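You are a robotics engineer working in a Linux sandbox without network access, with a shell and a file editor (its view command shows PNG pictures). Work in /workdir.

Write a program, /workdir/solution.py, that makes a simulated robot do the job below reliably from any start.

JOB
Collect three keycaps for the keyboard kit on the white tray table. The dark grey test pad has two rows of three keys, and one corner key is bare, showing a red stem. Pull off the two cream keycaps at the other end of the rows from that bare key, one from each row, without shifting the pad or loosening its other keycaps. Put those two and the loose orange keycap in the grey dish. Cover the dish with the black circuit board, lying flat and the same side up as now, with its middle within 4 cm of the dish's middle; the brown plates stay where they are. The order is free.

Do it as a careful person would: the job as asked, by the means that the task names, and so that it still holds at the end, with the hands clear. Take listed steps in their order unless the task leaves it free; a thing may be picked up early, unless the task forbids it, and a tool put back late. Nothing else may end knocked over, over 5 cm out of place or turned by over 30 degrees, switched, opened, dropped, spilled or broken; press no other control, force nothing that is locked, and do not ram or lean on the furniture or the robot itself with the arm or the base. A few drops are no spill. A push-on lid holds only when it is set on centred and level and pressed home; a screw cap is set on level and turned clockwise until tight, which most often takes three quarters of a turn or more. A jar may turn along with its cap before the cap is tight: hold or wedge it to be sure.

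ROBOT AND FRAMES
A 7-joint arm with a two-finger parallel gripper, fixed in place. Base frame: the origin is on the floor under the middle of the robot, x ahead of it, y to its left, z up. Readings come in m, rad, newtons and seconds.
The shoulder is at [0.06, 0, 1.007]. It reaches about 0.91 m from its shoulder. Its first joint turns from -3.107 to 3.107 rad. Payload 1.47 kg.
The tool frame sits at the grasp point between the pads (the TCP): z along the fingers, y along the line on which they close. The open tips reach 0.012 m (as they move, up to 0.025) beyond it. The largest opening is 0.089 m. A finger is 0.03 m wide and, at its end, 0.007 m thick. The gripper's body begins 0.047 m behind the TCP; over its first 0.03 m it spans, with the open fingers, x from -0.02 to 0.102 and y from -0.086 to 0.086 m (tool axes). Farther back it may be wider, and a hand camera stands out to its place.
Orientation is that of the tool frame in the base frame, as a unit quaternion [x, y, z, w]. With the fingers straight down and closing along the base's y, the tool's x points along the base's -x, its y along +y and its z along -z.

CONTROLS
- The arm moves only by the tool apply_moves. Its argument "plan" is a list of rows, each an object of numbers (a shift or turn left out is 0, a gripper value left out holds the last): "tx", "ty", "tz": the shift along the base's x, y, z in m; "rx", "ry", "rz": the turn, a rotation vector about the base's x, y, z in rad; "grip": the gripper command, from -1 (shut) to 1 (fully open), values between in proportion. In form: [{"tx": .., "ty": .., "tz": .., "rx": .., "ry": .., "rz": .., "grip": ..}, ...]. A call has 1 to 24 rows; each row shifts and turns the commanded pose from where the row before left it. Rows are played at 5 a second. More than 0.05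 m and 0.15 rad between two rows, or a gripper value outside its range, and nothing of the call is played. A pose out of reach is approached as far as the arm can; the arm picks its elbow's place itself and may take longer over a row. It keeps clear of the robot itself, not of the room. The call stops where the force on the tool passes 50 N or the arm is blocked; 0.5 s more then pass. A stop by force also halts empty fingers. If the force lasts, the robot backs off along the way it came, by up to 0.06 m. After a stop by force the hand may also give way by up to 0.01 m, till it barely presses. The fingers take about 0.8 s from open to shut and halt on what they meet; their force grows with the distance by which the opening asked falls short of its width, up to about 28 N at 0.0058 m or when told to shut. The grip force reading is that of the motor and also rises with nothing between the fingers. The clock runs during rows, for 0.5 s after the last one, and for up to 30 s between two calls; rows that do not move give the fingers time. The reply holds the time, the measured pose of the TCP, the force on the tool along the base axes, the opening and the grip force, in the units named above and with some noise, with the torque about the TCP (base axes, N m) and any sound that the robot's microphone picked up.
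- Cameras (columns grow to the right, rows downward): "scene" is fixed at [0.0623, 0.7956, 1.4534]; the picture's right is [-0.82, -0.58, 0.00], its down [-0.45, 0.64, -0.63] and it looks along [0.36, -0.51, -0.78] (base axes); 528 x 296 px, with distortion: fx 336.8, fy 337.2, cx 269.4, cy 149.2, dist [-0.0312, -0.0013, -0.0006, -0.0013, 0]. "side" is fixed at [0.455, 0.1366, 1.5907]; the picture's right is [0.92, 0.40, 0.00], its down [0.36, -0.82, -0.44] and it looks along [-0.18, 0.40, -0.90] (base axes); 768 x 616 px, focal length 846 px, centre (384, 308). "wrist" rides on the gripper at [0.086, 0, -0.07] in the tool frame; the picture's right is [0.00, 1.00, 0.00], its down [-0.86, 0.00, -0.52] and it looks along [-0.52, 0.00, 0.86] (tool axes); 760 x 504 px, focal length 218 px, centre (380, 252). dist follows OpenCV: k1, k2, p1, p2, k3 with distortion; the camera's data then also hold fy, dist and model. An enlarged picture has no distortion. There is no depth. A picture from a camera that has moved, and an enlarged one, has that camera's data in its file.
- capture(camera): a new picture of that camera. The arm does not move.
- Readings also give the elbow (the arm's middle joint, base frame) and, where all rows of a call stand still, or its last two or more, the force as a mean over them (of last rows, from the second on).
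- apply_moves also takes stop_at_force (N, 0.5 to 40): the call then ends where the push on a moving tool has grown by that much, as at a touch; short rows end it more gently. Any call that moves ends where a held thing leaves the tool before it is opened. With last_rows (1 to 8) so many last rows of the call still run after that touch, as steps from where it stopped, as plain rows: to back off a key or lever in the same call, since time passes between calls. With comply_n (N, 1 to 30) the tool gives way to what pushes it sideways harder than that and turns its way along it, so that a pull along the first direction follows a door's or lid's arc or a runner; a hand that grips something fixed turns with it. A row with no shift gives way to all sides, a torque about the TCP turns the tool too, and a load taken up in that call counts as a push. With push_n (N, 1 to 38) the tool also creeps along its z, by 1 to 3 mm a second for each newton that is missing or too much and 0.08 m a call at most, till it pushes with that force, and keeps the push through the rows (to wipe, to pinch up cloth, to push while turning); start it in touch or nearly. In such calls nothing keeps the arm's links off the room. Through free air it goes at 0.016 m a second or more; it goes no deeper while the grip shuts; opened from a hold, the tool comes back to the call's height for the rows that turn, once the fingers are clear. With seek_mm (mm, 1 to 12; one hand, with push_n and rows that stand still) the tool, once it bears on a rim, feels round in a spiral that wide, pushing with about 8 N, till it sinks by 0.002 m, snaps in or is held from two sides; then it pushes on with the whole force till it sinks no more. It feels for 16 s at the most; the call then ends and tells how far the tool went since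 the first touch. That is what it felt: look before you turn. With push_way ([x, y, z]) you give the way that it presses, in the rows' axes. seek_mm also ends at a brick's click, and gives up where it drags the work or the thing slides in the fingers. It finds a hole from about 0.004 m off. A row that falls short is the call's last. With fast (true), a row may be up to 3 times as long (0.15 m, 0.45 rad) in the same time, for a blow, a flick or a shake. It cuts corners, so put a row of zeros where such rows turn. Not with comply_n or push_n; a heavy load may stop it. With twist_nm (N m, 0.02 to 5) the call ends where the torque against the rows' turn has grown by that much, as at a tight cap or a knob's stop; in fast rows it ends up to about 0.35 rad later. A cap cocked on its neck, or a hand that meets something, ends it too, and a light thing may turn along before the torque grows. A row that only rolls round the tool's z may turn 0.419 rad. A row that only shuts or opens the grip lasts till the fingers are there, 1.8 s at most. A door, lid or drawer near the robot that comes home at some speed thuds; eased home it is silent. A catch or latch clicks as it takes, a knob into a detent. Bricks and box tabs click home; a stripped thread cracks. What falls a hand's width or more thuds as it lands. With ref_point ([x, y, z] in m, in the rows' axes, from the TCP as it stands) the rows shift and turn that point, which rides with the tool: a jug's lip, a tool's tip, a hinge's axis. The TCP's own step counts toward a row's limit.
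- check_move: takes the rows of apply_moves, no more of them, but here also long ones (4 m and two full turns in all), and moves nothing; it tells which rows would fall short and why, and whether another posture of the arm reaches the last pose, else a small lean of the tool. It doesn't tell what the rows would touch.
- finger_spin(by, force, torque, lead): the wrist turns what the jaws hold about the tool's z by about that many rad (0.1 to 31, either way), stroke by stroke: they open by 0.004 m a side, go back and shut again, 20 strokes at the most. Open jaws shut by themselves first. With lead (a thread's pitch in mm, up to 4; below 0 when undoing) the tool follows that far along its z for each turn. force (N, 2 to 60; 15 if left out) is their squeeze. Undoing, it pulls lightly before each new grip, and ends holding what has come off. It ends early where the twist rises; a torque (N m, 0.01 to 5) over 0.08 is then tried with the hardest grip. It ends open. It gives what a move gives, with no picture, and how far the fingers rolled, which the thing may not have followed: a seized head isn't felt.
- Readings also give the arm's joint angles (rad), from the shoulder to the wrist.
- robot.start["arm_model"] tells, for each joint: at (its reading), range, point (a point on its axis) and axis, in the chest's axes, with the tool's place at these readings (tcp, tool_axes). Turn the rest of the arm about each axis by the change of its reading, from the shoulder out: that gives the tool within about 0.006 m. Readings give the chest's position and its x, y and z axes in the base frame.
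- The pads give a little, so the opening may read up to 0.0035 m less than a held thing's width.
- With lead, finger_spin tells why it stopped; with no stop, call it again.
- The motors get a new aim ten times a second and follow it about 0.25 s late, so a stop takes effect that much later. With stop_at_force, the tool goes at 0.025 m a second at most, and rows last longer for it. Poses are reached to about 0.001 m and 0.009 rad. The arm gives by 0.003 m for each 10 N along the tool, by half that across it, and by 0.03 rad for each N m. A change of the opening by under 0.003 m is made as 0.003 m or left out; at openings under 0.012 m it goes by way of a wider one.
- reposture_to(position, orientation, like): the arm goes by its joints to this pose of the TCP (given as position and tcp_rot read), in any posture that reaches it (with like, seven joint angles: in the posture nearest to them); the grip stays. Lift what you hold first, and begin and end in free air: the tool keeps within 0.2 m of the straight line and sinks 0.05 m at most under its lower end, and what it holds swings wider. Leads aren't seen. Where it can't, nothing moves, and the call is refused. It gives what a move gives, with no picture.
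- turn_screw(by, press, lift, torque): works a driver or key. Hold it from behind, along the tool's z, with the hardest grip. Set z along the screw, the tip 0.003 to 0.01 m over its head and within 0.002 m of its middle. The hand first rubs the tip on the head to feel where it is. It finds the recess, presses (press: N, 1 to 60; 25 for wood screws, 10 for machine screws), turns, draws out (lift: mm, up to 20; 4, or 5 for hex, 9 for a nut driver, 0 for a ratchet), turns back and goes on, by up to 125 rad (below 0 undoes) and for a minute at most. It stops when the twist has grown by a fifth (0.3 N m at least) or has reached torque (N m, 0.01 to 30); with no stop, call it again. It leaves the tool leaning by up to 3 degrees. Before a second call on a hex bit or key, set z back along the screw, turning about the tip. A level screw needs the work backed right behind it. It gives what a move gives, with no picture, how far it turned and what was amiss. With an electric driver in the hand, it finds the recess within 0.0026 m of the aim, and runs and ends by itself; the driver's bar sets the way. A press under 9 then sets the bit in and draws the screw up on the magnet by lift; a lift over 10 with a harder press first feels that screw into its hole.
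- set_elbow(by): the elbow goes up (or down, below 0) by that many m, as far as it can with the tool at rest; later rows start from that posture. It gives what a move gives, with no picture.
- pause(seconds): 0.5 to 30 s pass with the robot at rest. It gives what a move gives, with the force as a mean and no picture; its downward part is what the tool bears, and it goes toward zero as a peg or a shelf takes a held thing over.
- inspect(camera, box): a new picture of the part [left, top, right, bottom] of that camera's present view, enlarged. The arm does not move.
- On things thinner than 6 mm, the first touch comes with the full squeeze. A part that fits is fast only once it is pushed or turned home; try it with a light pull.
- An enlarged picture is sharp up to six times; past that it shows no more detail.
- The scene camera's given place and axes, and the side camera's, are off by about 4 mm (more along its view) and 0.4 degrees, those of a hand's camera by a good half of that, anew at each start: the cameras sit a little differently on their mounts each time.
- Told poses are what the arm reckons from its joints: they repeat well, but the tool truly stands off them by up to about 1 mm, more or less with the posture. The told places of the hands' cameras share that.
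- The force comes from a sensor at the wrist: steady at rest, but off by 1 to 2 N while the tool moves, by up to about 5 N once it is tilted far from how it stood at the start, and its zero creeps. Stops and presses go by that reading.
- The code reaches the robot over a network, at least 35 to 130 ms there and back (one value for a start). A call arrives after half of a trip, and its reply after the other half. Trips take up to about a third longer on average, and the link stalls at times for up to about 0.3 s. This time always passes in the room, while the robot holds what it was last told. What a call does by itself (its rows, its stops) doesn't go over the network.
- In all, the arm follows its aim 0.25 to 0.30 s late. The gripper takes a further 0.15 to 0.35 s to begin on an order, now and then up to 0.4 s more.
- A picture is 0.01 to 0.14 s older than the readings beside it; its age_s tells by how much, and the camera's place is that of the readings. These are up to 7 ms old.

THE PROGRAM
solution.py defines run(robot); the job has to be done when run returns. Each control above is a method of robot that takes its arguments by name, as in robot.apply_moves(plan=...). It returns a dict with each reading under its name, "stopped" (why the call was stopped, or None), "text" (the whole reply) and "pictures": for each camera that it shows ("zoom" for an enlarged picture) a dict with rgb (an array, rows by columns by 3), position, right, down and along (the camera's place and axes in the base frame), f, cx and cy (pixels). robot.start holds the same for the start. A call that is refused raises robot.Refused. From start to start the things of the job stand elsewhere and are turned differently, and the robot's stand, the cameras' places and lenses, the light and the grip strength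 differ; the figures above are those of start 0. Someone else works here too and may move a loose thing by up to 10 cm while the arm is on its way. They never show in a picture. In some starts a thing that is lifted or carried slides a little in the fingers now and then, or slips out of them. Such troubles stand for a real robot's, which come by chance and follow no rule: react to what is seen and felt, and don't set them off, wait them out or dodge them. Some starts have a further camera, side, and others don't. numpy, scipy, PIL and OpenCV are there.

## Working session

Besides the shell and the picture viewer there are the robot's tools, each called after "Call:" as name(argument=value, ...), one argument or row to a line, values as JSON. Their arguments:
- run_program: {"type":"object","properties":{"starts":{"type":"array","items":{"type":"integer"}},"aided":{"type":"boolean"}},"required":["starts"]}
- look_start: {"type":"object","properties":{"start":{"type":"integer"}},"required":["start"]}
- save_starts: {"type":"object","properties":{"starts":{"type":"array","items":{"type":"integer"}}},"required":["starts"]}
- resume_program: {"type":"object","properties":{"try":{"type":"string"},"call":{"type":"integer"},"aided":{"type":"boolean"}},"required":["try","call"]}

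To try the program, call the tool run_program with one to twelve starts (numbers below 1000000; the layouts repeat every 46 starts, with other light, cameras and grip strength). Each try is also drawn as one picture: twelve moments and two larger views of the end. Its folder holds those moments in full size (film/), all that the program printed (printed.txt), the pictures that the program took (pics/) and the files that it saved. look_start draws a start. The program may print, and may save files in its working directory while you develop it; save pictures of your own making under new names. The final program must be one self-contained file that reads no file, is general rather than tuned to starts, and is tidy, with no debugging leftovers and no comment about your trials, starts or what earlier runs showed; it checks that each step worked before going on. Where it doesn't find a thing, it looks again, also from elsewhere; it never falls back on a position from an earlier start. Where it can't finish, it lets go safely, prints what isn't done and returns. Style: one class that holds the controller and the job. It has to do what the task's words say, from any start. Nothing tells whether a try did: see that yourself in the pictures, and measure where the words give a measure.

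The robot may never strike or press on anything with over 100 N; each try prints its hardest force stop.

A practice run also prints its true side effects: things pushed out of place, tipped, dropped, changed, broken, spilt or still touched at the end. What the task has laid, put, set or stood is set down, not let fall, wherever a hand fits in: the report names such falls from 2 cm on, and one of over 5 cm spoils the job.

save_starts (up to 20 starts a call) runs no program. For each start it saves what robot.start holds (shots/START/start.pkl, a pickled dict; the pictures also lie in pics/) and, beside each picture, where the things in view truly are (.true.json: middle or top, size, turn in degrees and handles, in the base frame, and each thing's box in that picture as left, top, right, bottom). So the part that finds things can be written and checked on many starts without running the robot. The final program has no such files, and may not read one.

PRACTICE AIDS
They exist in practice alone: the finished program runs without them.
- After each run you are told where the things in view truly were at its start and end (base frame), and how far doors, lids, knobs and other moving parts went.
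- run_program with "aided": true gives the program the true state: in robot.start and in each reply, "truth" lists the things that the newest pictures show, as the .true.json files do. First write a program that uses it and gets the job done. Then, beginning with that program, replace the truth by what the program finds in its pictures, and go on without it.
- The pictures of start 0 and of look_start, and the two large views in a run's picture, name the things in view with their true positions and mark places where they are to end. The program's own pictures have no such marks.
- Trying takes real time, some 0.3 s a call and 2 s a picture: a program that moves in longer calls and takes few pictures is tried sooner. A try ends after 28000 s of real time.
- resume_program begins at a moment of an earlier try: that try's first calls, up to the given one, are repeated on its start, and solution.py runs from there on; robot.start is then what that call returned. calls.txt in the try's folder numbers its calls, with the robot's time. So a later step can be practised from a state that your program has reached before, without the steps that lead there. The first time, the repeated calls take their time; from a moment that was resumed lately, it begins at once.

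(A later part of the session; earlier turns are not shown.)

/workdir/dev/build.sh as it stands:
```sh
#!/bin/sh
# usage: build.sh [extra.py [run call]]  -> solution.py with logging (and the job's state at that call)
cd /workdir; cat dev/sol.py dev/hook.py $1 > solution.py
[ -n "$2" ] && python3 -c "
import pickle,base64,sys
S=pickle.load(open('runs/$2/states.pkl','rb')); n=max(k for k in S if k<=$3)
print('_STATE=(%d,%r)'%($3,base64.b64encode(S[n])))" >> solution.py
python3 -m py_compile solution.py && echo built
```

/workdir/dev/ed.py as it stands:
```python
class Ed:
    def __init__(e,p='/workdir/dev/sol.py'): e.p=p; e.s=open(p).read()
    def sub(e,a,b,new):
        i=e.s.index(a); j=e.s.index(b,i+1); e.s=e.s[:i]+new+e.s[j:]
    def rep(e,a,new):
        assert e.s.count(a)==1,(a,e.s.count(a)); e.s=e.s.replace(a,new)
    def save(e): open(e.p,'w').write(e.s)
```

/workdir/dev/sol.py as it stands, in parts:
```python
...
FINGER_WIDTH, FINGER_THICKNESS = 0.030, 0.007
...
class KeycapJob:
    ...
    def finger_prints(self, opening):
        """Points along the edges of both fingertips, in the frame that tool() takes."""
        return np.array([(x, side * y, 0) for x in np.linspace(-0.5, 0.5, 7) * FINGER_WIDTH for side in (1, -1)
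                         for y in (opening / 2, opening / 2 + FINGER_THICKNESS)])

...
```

```bash
cd /workdir; sed -n 1030,1330p dev/sol.py
```

```text
        """Two maps of a view: its edges, as sharpness and twice their angle, and its dark print."""
        image, seen = self.sample(view, places)
        shade = cv2.GaussianBlur(np.log(image + 10), (0, 0), 0.6)
        ink = cv2.morphologyEx(shade[..., 0], cv2.MORPH_BLACKHAT, np.ones((5, 5), np.uint8))
        shade -= cv2.GaussianBlur(shade, (0, 0), 4)
        slope = (cv2.Sobel(shade, -1, 1, 0) + 1j * cv2.Sobel(shade, -1, 0, 1)) / 8
        power = gaussian_filter((np.abs(slope) ** 2).mean(2), 1.0)
        edges = seen * gaussian_filter((slope ** 2).mean(2), 1.0) / (power + 0.008 ** 2)
        return edges.astype(np.complex64), seen * gaussian_filter(np.clip(2 * ink - 0.3, 0, 1), 4)

    @staticmethod
    def cap_sketch(corners, eye, height):
        """A cap as seen on a level plane, in complex numbers.

        Returns the starts and the ends of its visible edges, and the middle of its top if that shows.
        """
        flat = (eye + (corners - eye) * (height - eye[2]) / (corners[:, 2:] - eye[2]))[:, :2] @ [1, 1j]
        sides = np.diff(flat[CAP_FACES])
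        shown = (sides[:, 0].conj() * sides[:, 1]).imag > 0
        edges = {tuple(sorted((face[k - 1], face[k]))) for face in CAP_FACES[shown].tolist() for k in range(4)}
        return *flat[np.array(sorted(edges))].T, flat[CAP_FACES[1]].mean() if shown[1] else None

    def match_caps(self, views, near, half, stride):
        """For each place of a small level square, the cap lying there that fits best: score, centre, axes."""
        spacing, middle = 0.0005, near + 0.006 * UP
        shifts = self.grid(np.zeros(3), half, stride).reshape(-1, 3)
        corners = CAP_CORNERS @ CAP_TURNS.transpose(0, 2, 1)
        centres = near - corners[..., 2:].min(1) * UP
        places = self.grid(middle, half + 0.022, spacing)

        def cell(offset):
            return (np.round(offset.real / spacing) + len(places) * np.round(offset.imag / spacing)).astype(int)

        cells, origin = cell(shifts[:, :2] @ [1, 1j]) + len(places) ** 2 // 2, middle[:2] @ [1, 1j]
        scores = np.zeros((len(CAP_TURNS), len(shifts)))
        for view in views:
            edges, ink = self.cap_clues(view, places)
            for turn, body in enumerate(centres[:, None] + corners):
                start, end, top = self.cap_sketch(body, view["position"], middle[2])
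                points = start + (end - start) * np.linspace(0.15, 0.85, 7)[:, None]
                along = edges.take(cells[:, None, None] + cell(points - origin), mode="clip").mean(1)
                fits = -(along * np.exp(-2j * np.angle(end - start))).real
                scores[turn] += 1 - np.sqrt(np.average((1 - fits) ** 2, 1, np.abs(end - start)))
                if top is not None:
                    scores[turn] += np.minimum(1.1 * ink.take(cells + cell(top - origin), mode="clip"), 0.27) - 0.05
        # A cap that lies flat is likelier than one that leans or stands on its side.
        scores = scores / len(views) - 0.03 * (np.abs(CAP_TURNS[:, 2, 2:]) < 0.99)
        # The board's tabs and the bare switches have edges much like a cap's.
        scores -= 0.08 * ((self.box_distance(near + shifts, self.plates, PLATES_HALF) < 0)
                          | (self.box_distance(near + shifts, self.pad, KEYS_HALF) < 0))
        return [(score, centres[turn] + shift, CAP_TURNS[turn])
                for score, turn, shift in zip(scores.max(0), scores.argmax(0), shifts)]

    def spot_caps(self, view, middle, half, wanted):
        """The caps that a view shows in a square at wanted places, best first."""
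        matches = []
        for tile in self.grid(middle, half - 0.015, 0.03).reshape(-1, 3):
            places = self.grid(tile, 0.015, 0.0015).reshape(-1, 3)
            floors = self.floor_at(places)
            steps = np.round((floors - self.level) / 0.004)
            for step in np.unique(steps[wanted(places)]):
                near = self.lifted(tile, floors[steps == step].mean())
                matches += compress(self.match_caps([view], near, 0.015, 0.0015), steps == step)
        caps = []
        for match in sorted(matches, key=lambda match: -match[0]):
            if match[0] > 0.6 and all(
                    np.linalg.norm((match[1] - cap[1])[:2]) > (0.014 if match[0] > 0.7 else 0.021) for cap in caps):
                caps.append(match)
        return [cap for cap in caps if wanted(cap[1]) and not self.shows_stem(view, cap[1])]

    def lies_astray(self, places):
        """Which places are on the tray but neither in the dish nor on a capped key."""
        keys = [self.pad_point(key)[:2] for key in [*OTHER_KEYS, *self.capped]]
        ends = [self.pad_point(key)[:2] for key in [BARE_KEY, *END_KEYS]]
        return ((self.box_distance(places, self.tray, TRAY_HALF) < -0.004)
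                & (self.box_distance(places, self.dish, DISH_HALF) > 0.003)
                & (np.linalg.norm(places[..., None, :2] - keys, axis=-1).min(-1) > 0.009)
                & (np.linalg.norm(places[..., None, :2] - ends, axis=-1).min(-1) > 0.0035))

    def measure_cap(self, views, near, half):
        """The score, the centre and the axes of the cap near a place in close views."""
        for reach, stride in ((half, 0.0015), (0.0015, 0.0005)):
            matches = self.match_caps(views, self.lifted(near, self.floor_at(near)), reach, stride)
            score, near, axes = max(matches, key=lambda match: match[0])
        return score, near, axes

    def locate_cap(self, near):
        """Look at a place from several sides until it is clear. Returns the cap's centre and axes, or None."""
        views = []
        for view in islice(self.views_around(near, 0.07, 0.05, 0.06), 3):
            views.append(view)
            score, centre, axes = self.measure_cap(views, near, 0.012)
            if score > (0.85 if len(views) == 1 else 0.7) or (len(views) > 1 and score < 0.35):
                break
        self.fit_tray(view)
        if score < 0.55 or not self.lies_astray(centre) or self.shows_stem(view, centre):
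            return None
        return centre, axes

    def plan_grasp(self, cap, failed):
        """The grasp nearest to square and centred that leaves room for the fingers."""
        centre, turn = cap
        best = (np.inf,)
        for yaw in np.radians(np.arange(0, 360, 5)):
            axes = self.yawed(yaw)
            opening = np.ptp(CAP_CORNERS @ turn.T @ axes[:, 1]) + 0.008
            effort = 0.3 * self.wrist_turn(centre, yaw)[1] + 12 * np.arccos(min(np.abs(axes[:, 1] @ turn).max(), 1))
            for offset in np.arange(-0.01, 0.0101, 0.002):
                place = centre + offset * axes[:, 0]
                prints = place + self.finger_prints(opening) @ axes.T
                room = self.clearance(prints, centre[2] - 0.003, dish=False).min()
                beside_dish = self.box_distance(place + self.finger_prints(opening + 2 * FINGER_FLARE) @ axes.T,
                                                self.dish, DISH_HALF).min()
                cost = (effort + 400 * abs(offset) + 5000 * max(0.003 - room, 0)
                        + 100 * max(0.01 - min(room, beside_dish), 0) + 8 * (beside_dish < 0.003)
                        + 5000 * max(self.overreach(place + 0.02 * UP), 0))
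                cost += sum(20 for spot, heading in failed if np.linalg.norm((spot - place)[:2]) < 0.005
                            and abs(self.wrap(heading - yaw, np.pi)) < 0.3)
                if cost < best[0]:
                    best = (cost, place, axes, opening)
        return best[1:]

    @staticmethod
    def tries_at(place, failed):
        return sum(np.linalg.norm((spot - place)[:2]) < 0.015 for spot, _ in failed)

    def pick_cap(self, near, failed):
        """Pick up the loose cap near a place. Returns whether it hangs in the fingers."""
        if self.box_distance(near, self.pad_case(), PAD_HALF) < 0.02 and self.find_pad() is None:
            return False
        cap = self.locate_cap(near)
        if cap is None:
            failed += [(near, np.nan)] * 2
            return False
        place, axes, opening = self.plan_grasp(cap, failed)
        if self.make_room(place + self.finger_prints(opening + 2 * FINGER_FLARE) @ axes.T, 0.003):
            return False
        arrived = self.travel(self.lifted(place, self.carry_height() + 0.03), self.tool(axes))
        score, centre, _ = self.measure_cap([self.look(cap[0], 0.045)], cap[0], 0.006)
        failed.append((place, self.yaw_of(axes)))
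        if not arrived or (score < 0.5 and self.tries_at(place, failed) < 2):
            return False
        if score > 0.62:
            place = place + axes[:, 1] * ((centre - cap[0]) @ axes[:, 1])
        self.set_opening(opening)
        if not self.move(place + (0.018 + self.tip_reach(opening)) * UP, self.tool(axes), 0.01, 0.0007, guarded=True):
            return False
        if self.touch_down(place - CAP_HEIGHT / 2 * UP) > 0.008:
            return False
        self.play([self.row(0.0015 * UP)])
        self.set_opening(max(opening - 0.018, 0.003))
        if not self.holding:
            self.set_opening(opening)
            return False
        self.move(self.lifted(self.position, self.carry_height() + self.tip_reach(self.opening)), step=0.008)
        return self.holding

    def plan_release(self, opening):
        """A free place in the dish and the tool's axes for letting go there."""
        middle, frame = self.dish
        caps = [cap[0] for cap in self.caps_in_dish()]
        footprint = np.vstack([self.finger_prints(opening), self.finger_prints(0)])
        best = (np.inf,)
        for quarter in range(4):
            axes = frame @ self.yawed(quarter * np.pi / 2)
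            effort = self.wrist_turn(middle, self.yaw_of(axes))[1]
            for spot in self.grid(np.zeros(3), 0.036, 0.003).reshape(-1, 3):
                place = middle + frame @ spot
                room = self.clearance(place + footprint @ axes.T, self.level + DISH_FLOOR, caps).min()
                cost = (effort + 2000 * max(0.009 - room, 0) + 5000 * max(self.overreach(place + 0.03 * UP), 0)
                        - (0 if caps else 60 * np.linalg.norm(spot)))
                if cost < best[0] and self.box_distance(place, self.dish, DISH_HALF) < -0.015:
                    best = (cost, place, axes)
        return best[1:]

    def carry(self, place, axes):
        """Take a held cap to above a place, low unless the pad's cord and plug are in the way."""
        height = self.carry_height()
        if self.pad:
            lead = self.pad[0] + self.pad[1] @ LEAD_MIDDLE, self.pad[1]
            if self.box_distance(np.linspace(self.position, place, 30), lead, LEAD_HALF).min() < 0.015:
                height = max(height, self.level + LEAD_HEIGHT + 0.006)
        height += self.tip_reach(self.opening)
        self.move(self.lifted(self.position, height), step=0.01)
        return self.holding and self.move(self.lifted(place, height), self.tool(axes), step=0.025)

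    def put_in_dish(self):
        """Carry the held cap to the dish and set it down. Returns whether it was still held there."""
        release = self.opening + 0.007
        for _ in range(5):
            arrived = self.carry(*self.plan_release(release))
            if not self.holding:
                return False
            drift = self.track_dish(self.views_of_dish())
            if drift is None:
                self.move(self.position, self.tool(self.yawed(self.heading + np.pi)))
                drift = self.track_dish([self.look()])
            if arrived and drift is not None and drift < 0.006:
                break
        self.touch_down(self.lifted(self.position, self.level + DISH_FLOOR), doubt=0.008)
        if not self.holding:
            return False
        self.set_opening(release)
        self.move(self.position + 0.03 * UP, step=0.01)
        return True

    def tip_cap_over(self, cap, attempt):
        """Push over a cap that stands on its side in the dish, where it would prop up the board."""
        centre, turn = cap
        others = [other[0] for other in self.caps_in_dish() if np.linalg.norm(other[0] - centre) > 0.001]
        floor, lean = self.level + DISH_FLOOR, np.arctan2(turn[1, 2], turn[0, 2]) - np.pi / 2

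        def cost(angle):
            room = self.clearance(centre + 0.012 * self.yawed(lean + angle)[:, 1], floor, others)
            return 500 * max(0.008 - room, 0) + 3 * abs(np.sin(angle)) - (-1) ** attempt * np.cos(angle)

        axes = self.yawed(lean + min(np.radians(np.arange(0, 360, 30)), key=cost))
        sweep = np.vstack([centre + distance * axes[:, 1] + self.finger_prints(0) @ axes.T for distance in (-0.017, -0.002)])
        height = 0.0115 if self.clearance(sweep, floor).min() > 0.001 else DISH_HEIGHT - DISH_FLOOR + 0.001
        start = self.lifted(centre - 0.017 * axes[:, 1], floor + height + self.tip_reach(0))
        if (self.travel(start + 0.012 * UP, self.tool(self.easiest(start, axes)), 0)
                and self.move(start, step=0.002, tolerance=0.0007, guarded=True)):
            self.feel(axes[:, 1], 0.015, 0.002)
        self.move(self.position + 0.03 * UP, step=0.01)

    # ----------------------------------------------------------------- the board

    def measure_board(self):
        """Measure the board's whole pose from two sides. Returns the last view, or None if unsure."""
        middle, yaw = self.board[0], self.yaw_of(self.board[1])
        axes = self.easiest(middle, self.yawed(yaw))
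        views = []
        for side in sorted((1, -1), key=lambda side: side * axes[:, 1] @ (middle - self.position)):
            place = middle + 0.02 * axes[:, 0] + side * 0.04 * axes[:, 1] + 0.12 * UP
            self.travel(self.within_reach(place), self.tool(axes))
            views.append(self.look(middle, 0.135))
        whole, views = views[1], [self.beside_dish(view) for view in views]
        fits = []
        for view in views:
            score, pose = self.spot_board(view, middle, 0.04, 0.002, self.level + np.array([0.006, 0.013, 0.02]),
                                          yaw + np.radians(np.arange(-30, 31, 2)))
            for _ in range(3):
                agreement, pose = self.fit_board(views, pose, may_tilt=True)
            brownness = (np.median(self.orangeness(self.sample(whole, self.grid(pose[0], 0.02, 0.002))[0]))
                         - np.median(self.orangeness(whole["rgb"].astype(np.float32))))
            fits.append((agreement * (score > 0.5 and brownness < 0.25), pose))
        agreement, pose = max(fits, key=lambda fit: fit[0])
        if agreement < 0.6:
            return None
        self.board = pose
        return whole

    def find_board(self):
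        """Measure the board where it was, or else wherever it shows. Returns a view of it, or None."""
        view = self.measure_board()
        for wide in () if view else self.surveys():
            score, pose = self.spot_board(self.beside_dish(wide), self.tray[0], 0.2, 0.003,
                                          self.level + np.array([0.005, 0.018]))
            if score > 0.55:
                self.board = pose
            view = self.measure_board()
            if view:
                break
        return view

    def track_plates(self, view):
        """Follow the plates, which the fingers and the board drag a little."""
        view, (middle, axes) = self.masked(self.beside_dish(view), self.board_body(self.board)), self.plates
        score, pose = self.match_outline(view, PLATES_OUTLINE, self.lifted(middle, self.level + PLATES_HEIGHT), 0.02,
                                         0.001, self.yaw_of(axes) + np.radians(np.arange(-10, 11)), 2, 1, 0.3)
        if score > 0.6:
            self.plates = pose

    def resting_board(self):
        """The board's pose; if it is nearly level, exactly as it would rest on what is under it."""
        middle, axes = self.board
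        heights = self.level + BOARD_THICKNESS + np.array([0, PLATES_HEIGHT, DISH_HEIGHT])
        height = heights[np.argmin(np.abs(heights - middle[2]))]
        if self.tilt_of(axes) < np.radians(2) and abs(height - middle[2]) < 0.002:
            return self.lifted(middle, height), self.yawed(self.yaw_of(axes))
        return middle, axes

    def board_lies_low(self):
        return self.board[0][2] < self.level + BOARD_HEIGHT + 0.002

    @staticmethod
    def finger_gaps(width):
        """How far the open fingers stand off the board's straight edge and its stepped edge."""
        return np.array([0.0034, 0.0094] if width == BOARD_WIDTH else [0.0046, 0.0034])

    def pinch_prints(self, pose, along, width, gaps):
        """Points under the finger at the board's straight edge, and under the one at its stepped edge."""
        middle, axes = pose
        return [middle + np.array([(along + x, edge + side * y, 0) for x in np.linspace(-0.5, 0.5, 5) * FINGER_WIDTH
                                   for y in (gap, gap + FINGER_THICKNESS)]) @ axes.T
                for side, edge, gap in zip((-1, 1), np.array([0, width]) - BOARD_WIDTH / 2, gaps)]

    def plan_pinch(self, failed):
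        """Where to pinch the board, how the hand leans against it, and how deep the fingers can go.

        A finger that only stands beside the board holds the straight edge and the lower steps, but
```

```bash
cd /workdir; sed -n 1330,1580p dev/sol.py; cat dev/hook.py
```

```text
        A finger that only stands beside the board holds the straight edge and the lower steps, but
        it rides over the blunt edge of the highest step.
        """
        middle, axes = pose = self.resting_board()
        sides, low, best = np.array([-1, 1]), self.board_lies_low(), (np.inf,)
        for along, width in BOARD_GRIPS:
            spot = middle + axes @ (along, (width - BOARD_WIDTH) / 2, 0)
            prints = self.pinch_prints(pose, along, width, self.finger_gaps(width))
            grounds = np.array([self.ground(points, dish=not low) for points in prints])
            effort = (abs(along - 0.003) + self.plan_cover(axes, along, width)[0]
                      + 20 * max(self.overreach(spot + 0.04 * UP), 0) + 0.04 * failed.count(width)
                      + 0.1 * (low and self.box_distance(np.vstack(prints), self.dish, DISH_HALF).min() < 0.009))
            for lean in np.radians(np.arange(-12, 13, 2)):
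                frame = Rotation.from_rotvec(lean * axes[:, 0]).as_matrix() @ axes
                lowest = spot[2] + sides * width / 2 * frame[2, 1] + np.minimum(sides * frame[2, 1], 0) * FINGER_THICKNESS
                depth = (lowest - grounds).min()
                holds = np.minimum(depth - sides * width / 2 * np.sin(lean), 0.004)
                needed = [0.0015, 0.004 if width == BOARD_WIDTH else 0.0015]
                cost = effort + 0.1 * abs(lean) + 200 * np.maximum(needed - holds, 0).sum() - 20 * holds.max() - 5 * holds.min()
                if cost < best[0]:
                    best = (cost, along, width, lean, depth)
        return best[1:]

    def lift_board(self, along, width, lean, room):
        """Pinch the board by its long edges and lift it. Returns whether it is held."""
        middle, axes = pose = self.resting_board()
        gaps, low = self.finger_gaps(width), self.board_lies_low()
        if low and self.make_room(np.vstack(self.pinch_prints(pose, along, width, gaps + FINGER_FLARE)), 0.004):
            return False
        spot, opening = middle + axes @ (along, (width - BOARD_WIDTH) / 2, 0), width + gaps.sum()
        rotation = self.tool(self.easiest(spot, axes))
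        if not self.travel(spot + (0.025 + self.tip_reach(0.06)) * axes[:, 2], rotation):
            return False
        view = self.look()
        agreement, seen = self.fit_board([self.beside_dish(view)], pose)
        if agreement < 0.5 or np.linalg.norm((seen[0] - middle)[:2]) > 0.004:
            return False
        self.track_dish([view])
        if low and width == BOARD_WIDTH and self.tilt_of(axes) < 0.01:
            # The ledge beside the board is too narrow to feel for, so its height is taken from the board.
            self.move(spot + (0.008 + self.tip_reach(0.06)) * UP, rotation, step=0.01)
            error = self.touch_down(spot)
            self.play([self.row(0.004 * UP)])
            if abs(error) > 0.0045:
                return False
            middle, spot = middle + error * UP, spot + error * UP
        rotation = Rotation.from_rotvec(lean * axes[:, 0]) * rotation
        normal = -rotation.apply(UP)
        # The fingertips sink as they shut, and one that meets the ground is meant to bear on it.
        depth = min(room + 0.0036, 0.0052 + width / 2 * abs(lean)) - self.tip_reach(width) + self.tip_reach(opening)
        tips = spot + (gaps[1] - gaps[0]) / 2 * axes[:, 1] - depth * normal
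        self.set_opening(opening)
        self.move(tips + (depth + 0.004 + width / 2 * abs(lean) + self.tip_reach(opening)) * normal,
                  rotation, 0.003, 0.0006, guarded=True)
        if (self.feel(-normal, (self.tips - tips) @ normal, 0.0008)
                and (spot - self.tips) @ normal < min(room, depth) - 0.002):
            return False
        self.set_opening(width - 0.008)
        middle = middle + ((self.tips - spot) @ axes[:, 1]) * axes[:, 1]
        self.grasp = (self.rotation.inv().apply(middle - self.position), self.rotation.inv().as_matrix() @ axes,
                      along, width)
        if self.holds_board():
            rise = max(self.level + DISH_HEIGHT + 0.006 - self.tips[2], 0.006)
            self.play([self.row(rise * part * UP) for part in (0.15, 0.25, 0.3, 0.3)])
        elif self.holding:
            self.set_opening(opening)
        return self.holds_board()

    def holds_board(self):
        return abs(self.opening - self.grasp[3]) < 0.003

    def held_board(self):
        return self.position + self.rotation.apply(self.grasp[0]), self.rotation.as_matrix() @ self.grasp[1]

    def plan_cover(self, axes, along, width):
        """The cost and the pose of the best way to lay a board that is gripped so on the dish."""
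        middle, frame = self.dish
        frame = frame @ self.yawed(np.pi * (frame[:, 0] @ axes[:, 0] < 0))
        points = self.lifted(self.along_outline(BOARD_OUTLINE, 0.01)[0]) @ frame.T
        best = (np.inf,)
        for shift in np.arange(-0.021, 0.022, 0.003):
            place = middle + shift * frame[:, 0] - 0.005 * frame[:, 1]
            room = self.clearance(place + points, self.level + DISH_HEIGHT).min()
            cost = (abs(shift) + 10 * max(0.004 - room, 0)
                    + 20 * max(self.overreach(place + along * frame[:, 0] + 0.025 * UP), 0))
            if width < BOARD_WIDTH:
                prints = np.vstack(self.pinch_prints((place, frame), along, width, (0, 0)))
                cost += 2 * max(0.003 - self.clearance(prints, self.level + DISH_HEIGHT - 0.006).min(), 0)
            if cost < best[0]:
                best = (cost, (place, frame))
        return best

    def carry_board(self, place, frame):
        """Move the held board, level and just above the rim. Returns whether it is still held."""
        height = self.level + DISH_HEIGHT + 0.006 + 0.03 * abs(self.grasp[2]) + self.tip_reach(self.opening)
        self.move(self.lifted(self.position, height),
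                  Rotation.from_matrix(self.yawed(self.yaw_of(self.held_board()[1])) @ self.grasp[1].T), step=0.005)
        if self.holds_board():
            rotation = Rotation.from_matrix(frame @ self.grasp[1].T)
            self.move(self.lifted(place - rotation.apply(self.grasp[0]), height), rotation, step=0.02)
        self.board = self.held_board()
        return self.holds_board()

    def lay_board(self):
        """Set the held board down on the dish; if the dish is not under it, back on the plates."""
        self.board = self.held_board()
        for _ in range(3):
            self.track_dish(self.views_of_dish())
            if not self.carry_board(*self.plan_cover(self.board[1], *self.grasp[2:])[1]):
                return
            if ((self.track_dish([self.look()]) or 0) < 0.012
                    and self.feel(-UP, self.board[0][2] - self.level - DISH_HEIGHT + 0.004, 0.0012)):
                break
        else:
            if self.carry_board(*self.plates):
                self.feel(-UP, self.board[0][2] - self.level, 0.0015)
        self.board = self.held_board()
        if self.holds_board():
            self.set_opening(self.grasp[3] + 0.006)

    def dish_lies_open(self):
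        outline = self.board[0] + self.lifted(self.along_outline(BOARD_OUTLINE, 0.01)[0]) @ self.board[1].T
        return self.board_lies_low() and self.box_distance(outline, self.dish, DISH_HALF).min() > -0.005

    def dish_is_covered(self, tolerance):
        middle, axes = self.board
        return (np.linalg.norm((middle - self.dish[0])[:2]) < tolerance and self.tilt_of(axes) < np.radians(5)
                and abs(middle[2] - self.dish[0][2] - BOARD_THICKNESS) < 0.005)

    # ------------------------------------------------------------------- the job

    def take_stock(self):
        """Find and measure the tray, the pad, the board and the dish. Returns whether all are there."""
        if not (self.find_tray() and self.find_pad() and self.find_board()):
            return False
        self.plates = self.board
        self.level = self.board[0][2] + self.feel_height(*self.board) - BOARD_HEIGHT
        return self.find_dish()

    def deliver(self, held):
        """Put a held cap in the dish and look at the dish; note where a cap may have got away."""
        if not (held and self.put_in_dish()):
            self.losses.append(self.tips)
        return self.find_dish(added=int(held))

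    def collect_cream_caps(self):
        """Take the end caps off the pad. Returns whether both stems are bare."""
        keys_tried, failed, squeezes = [], [], 0
        for _ in range(14):
            view = self.find_pad()
            if view is None:
                return False
            self.capped = self.capped_ends(view)
            if not self.capped:
                return True
            caps = self.losses and self.spot_caps(view, self.pad_point(END_KEYS.mean(0)), 0.03, self.lies_astray)
            strays = [centre for _, centre, _ in caps if self.tries_at(centre, failed) < 2]
            if strays:
                self.deliver(self.pick_cap(strays[0], failed))
            elif self.loose_caps < 2 and squeezes < 3:
                self.loosen_caps()
                squeezes += 1
            else:
                keys_tried.append(self.choose_key(keys_tried))
                self.deliver(self.pull_cap(keys_tried[-1], len(self.capped) == 2))
                squeezes = 0
        return False

    def stray_sightings(self):
        """Places outside the dish that may hold a cap: the orange one, then any that got away."""
        for view in self.surveys():
            place = self.spot_orange(view)
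            if place is not None:
                if self.lies_astray(place):
                    yield place
                break
        middle, axes = self.tray
        places = [middle + axes @ (x, y, 0) for x in (-0.09, 0.09) for y in (-0.15, 0, 0.15)]
        places.sort(key=lambda place: np.linalg.norm(place - self.dish[0]))
        for near in self.losses[:-3:-1] + places:
            for view in islice(self.views_around(self.lifted(near, self.level), 0.15, 0.12, 0.035), 2):
                yield from (cap[1] for cap in self.spot_caps(view, near, 0.105, self.lies_astray))

    def fill_dish(self):
        """Put every loose cap in the dish and lay it flat. Returns whether the dish then holds three."""
        failed = []
        for _ in range(12):
            if len(self.in_dish) >= 3:
                break
            near = next((place for place in self.stray_sightings() if self.tries_at(place, failed) < 4), None)
            if near is None or not self.deliver(self.pick_cap(near, failed)):
                break
        for attempt in range(4):
            standing = [cap for cap in self.caps_in_dish() if abs(cap[1][2, 2]) < 0.8]
            if not standing:
                break
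            self.tip_cap_over(standing[0], attempt // 2)
            self.find_dish()
        return len(self.in_dish) >= 3

    def cover_dish(self):
        """Lay the board on the dish. Returns whether it is then seen to lie there."""
        failed = []
        for attempt in range(10):
            view = self.find_board()
            if view is None:
                return False
            if attempt:
                self.track_dish([view], 0.13 if self.board_lies_low() else 0.045)
                if self.dish_is_covered(0.025 if attempt < 4 else 0.035):
                    return True
                self.track_plates(view)
                if self.dish_lies_open() and not (self.find_dish() and self.fill_dish()):
                    return False
            pinch = self.plan_pinch(failed)
            if self.lift_board(*pinch):
                failed = []
                self.lay_board()
            else:
                failed.append(pinch[1])
            self.move(self.position + 0.025 * UP, step=0.005)
        return bool(self.find_board()) and self.dish_is_covered(0.035)

    def withdraw(self):
        """Set down whatever is still held, and take the hand clear."""
        if self.level is None:
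            return
        if self.holding:
            self.feel(-UP, self.tips[2] - self.level, 0.0015)
            self.set_opening(min(self.opening + 0.007, FULL_OPENING))
        self.move(self.within_reach(self.lifted(self.position, max(self.level + 0.2, self.position[2]))))

    def run(self):
        steps = [(self.take_stock, "finding the tray, the test pad, the circuit board and the dish"),
                 (self.collect_cream_caps, "taking the two cream keycaps off the pad"),
                 (self.fill_dish, "putting the three keycaps in the dish"),
                 (self.cover_dish, "covering the dish with the circuit board")]
        try:
            while steps and steps[0][0]():
                del steps[0]
        except self.robot.Refused as refusal:
            print(f"The robot refused a call: {refusal}")
        finally:
            self.withdraw()
        print(f"Not done: {'; '.join(name for _, name in steps)}." if steps else "Done.")


def run(robot):
    KeycapJob(robot).run()


# ======================= practice-only logging =======================
import time as _time, traceback as _tb, pickle as _pickle, base64 as _b64
_STATES = {}
_LOG = open("log.txt", "w")
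def _fmt(v):
    if isinstance(v, dict): return "view" if "rgb" in v else str(list(v))
    if isinstance(v, Rotation): return "R(%.0f,tilt %.1f)" % (np.degrees(KeycapJob.yaw_of((v*FINGERS_DOWN.inv()).as_matrix())), np.degrees(KeycapJob.tilt_of((v*FINGERS_DOWN.inv()).as_matrix())))
    if isinstance(v, np.ndarray):
        if v.shape == (3, 3): return "A(%.1f,tilt %.1f)" % (np.degrees(KeycapJob.yaw_of(v)), np.degrees(KeycapJob.tilt_of(v)))
        return str(np.round(v, 4).tolist()) if v.size < 8 else "arr%s" % (v.shape,)
    if isinstance(v, (tuple, list)): return "(" + ",".join(_fmt(x) for x in v[:8]) + ")"
    if isinstance(v, (float, np.floating)): return "%.4f" % v if abs(v) > 2e-4 or v == 0 else "%.0fe-6" % (v * 1e6)
    return str(v)[:40]
class _Spy:
    WATCH = ("orange keycap", "grey test dish", "black circuit board", "six-key test pad", "keycap one", "keycap four", "keycap two", "keycap five", "brown stepped plate")
    def __init__(s, robot):
        s._r = robot; s.start = dict(robot.start)
        if "wrist" not in (s.start.get("pictures") or {}): s.start["pictures"] = {c: robot.capture(camera=c)["pictures"][c] for c in ("wrist", "scene")}
        s.start.setdefault("chest position", [0, 0, 1.0069])
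        s.Refused = robot.Refused; s.n = 0; s.T = {}; s.see(robot.start)
    def see(s, o):
        for t in o.get("truth", []) or []:
            if t["name"] in s.WATCH and "centre" in t and not ("plate" in t["name"] and t["centre"][2] < 0.7425):
                v = (t["centre"], t.get("yaw"), t.get("tilt")); old = s.T.get(t["name"])
                if old is None or np.abs(np.subtract(old[0], v[0])).max() > 0.0011 or abs((old[2] or 0)-(v[2] or 0)) > 1:
                    print("      TRUTH", t["name"], v, file=_LOG); s.T[t["name"]] = v
    def __getattr__(s, name):
        f = getattr(s._r, name)
        def call(**kw):
            o = f(**kw); s.n += 1
            if "position" in o:
                print("    #%d %s%s t%.0f p%s F%s M%s w%.4f g%.0f j7 %.2f%s%s" % (s.n, name[:5], len(kw.get("plan", [])) or "", o["clock"], o["position"], o.get("mean force", o["ft_force"]), o["wrist_torque"], o["gripper_width"], o["gripper_force"], o["joint angles"][6],
                      " STOP " + o["stopped"][:60] if o["stopped"] else "", "".join(" SOUND %s" % v for k, v in o.items() if "sound" in k or "heard" in k)), file=_LOG, flush=True)
            else: print("    #%d %s %s" % (s.n, name, kw), file=_LOG, flush=True)
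            s.see(o); return o
        return call
_STORY = []; _SHORT = dict(loosen_caps="loosen", pull_cap="pull", pick_cap="pick", put_in_dish="put", plan_nudge="nudge", tip_cap_over="tip", lift_board="lift", lay_board="lay", drag_board="drag", measure_pad="pad")
def _trace(name):
    f = getattr(KeycapJob, name)
    def g(self, *a, **k):
        r = f(self, *a, **k); print("%s -> %s" % (name, _fmt(r if name not in ("track_plates", "measure_board") else self.plates if name == "track_plates" else (r, self.board))), file=_LOG, flush=True)
        _STATES[self.robot.n] = _pickle.dumps({k: v for k, v in self.__dict__.items() if k not in ("robot", "reading")})
        if name in _SHORT: _STORY.append(_SHORT[name] + ("" if r is None else "-" if r is False else "+"))
        return r
    setattr(KeycapJob, name, g)
for _n in """spot_pad red_area fit_pad measure_pad capped_ends track_pad choose_key loosen_caps lower_to_keys pinch_cap draw_cap_off pull_cap spot_orange spot_caps measure_cap plan_grasp pick_cap plan_release
 locate_cap put_in_dish track_dish touch_down measure_board lift_board lay_board carry_board dish_is_covered find_tray find_dish plan_nudge tip_cap_over carry plan_pinch track_plates dish_shows_under_board""".split():
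    if hasattr(KeycapJob, _n): _trace(_n)
def run(robot):
    job = KeycapJob(_Spy(robot))
    if "_STATE" in globals():
        job.robot.n = _STATE[0]; job.__dict__.update(_pickle.loads(_b64.b64decode(_STATE[1])))
    try: globals().get("_main", KeycapJob.run)(job)
    except Exception: print("".join(l for l in _tb.format_exc().splitlines(True) if "solution.py" in l or not l.startswith(" ")))
    _pickle.dump(_STATES, open("states.pkl", "wb"))
    print(" ".join(_STORY)); print("t=%.0f calls=%d level=%.4f" % (job.reading["clock"], job.robot.n, job.level or 0))
```

```bash
cd /workdir/dev; cp sol.py sol_v10.py; cat > p7.py <<'EOF'
from ed import Ed
e=Ed()
e.rep("from scipy.optimize import least_squares, minimize","from scipy.optimize import least_squares")
e.rep("""               + [(0.069, 0.0563), (0.073, 0.0563), (0.077, 0.0563), (-0.07, 0.0377), (-0.076, 0.0377), (-0.097, 0.0185)])""",
"""               + [(0.069, 0.0563), (0.073, 0.0563), (0.077, 0.0563)]
               + [(-0.07, 0.0377), (-0.076, 0.0377), (-0.097, 0.0185)])""")
e.rep("""        sweep = np.vstack([centre + distance * axes[:, 1] + self.finger_prints(0) @ axes.T for distance in (-0.017, -0.002)])""",
"""        prints = centre + self.finger_prints(0) @ axes.T
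        sweep = np.vstack([prints - distance * axes[:, 1] for distance in (0.017, 0.002)])""")
e.rep("""                lowest = spot[2] + sides * width / 2 * frame[2, 1] + np.minimum(sides * frame[2, 1], 0) * FINGER_THICKNESS
""","""                slopes = sides * frame[2, 1]
                lowest = spot[2] + slopes * width / 2 + np.minimum(slopes, 0) * FINGER_THICKNESS
""")
e.rep("""                cost = effort + 0.1 * abs(lean) + 200 * np.maximum(needed - holds, 0).sum() - 20 * holds.max() - 5 * holds.min()""",
"""                cost = (effort + 0.1 * abs(lean) + 200 * np.maximum(needed - holds, 0).sum()
                        - 20 * holds.max() - 5 * holds.min())""")
e.save()
EOF
python3 p7.py; awk 'length>120{print FILENAME": "FNR": "length}' sol.py; cd ..; sh dev/build.sh
```

```text
built
```

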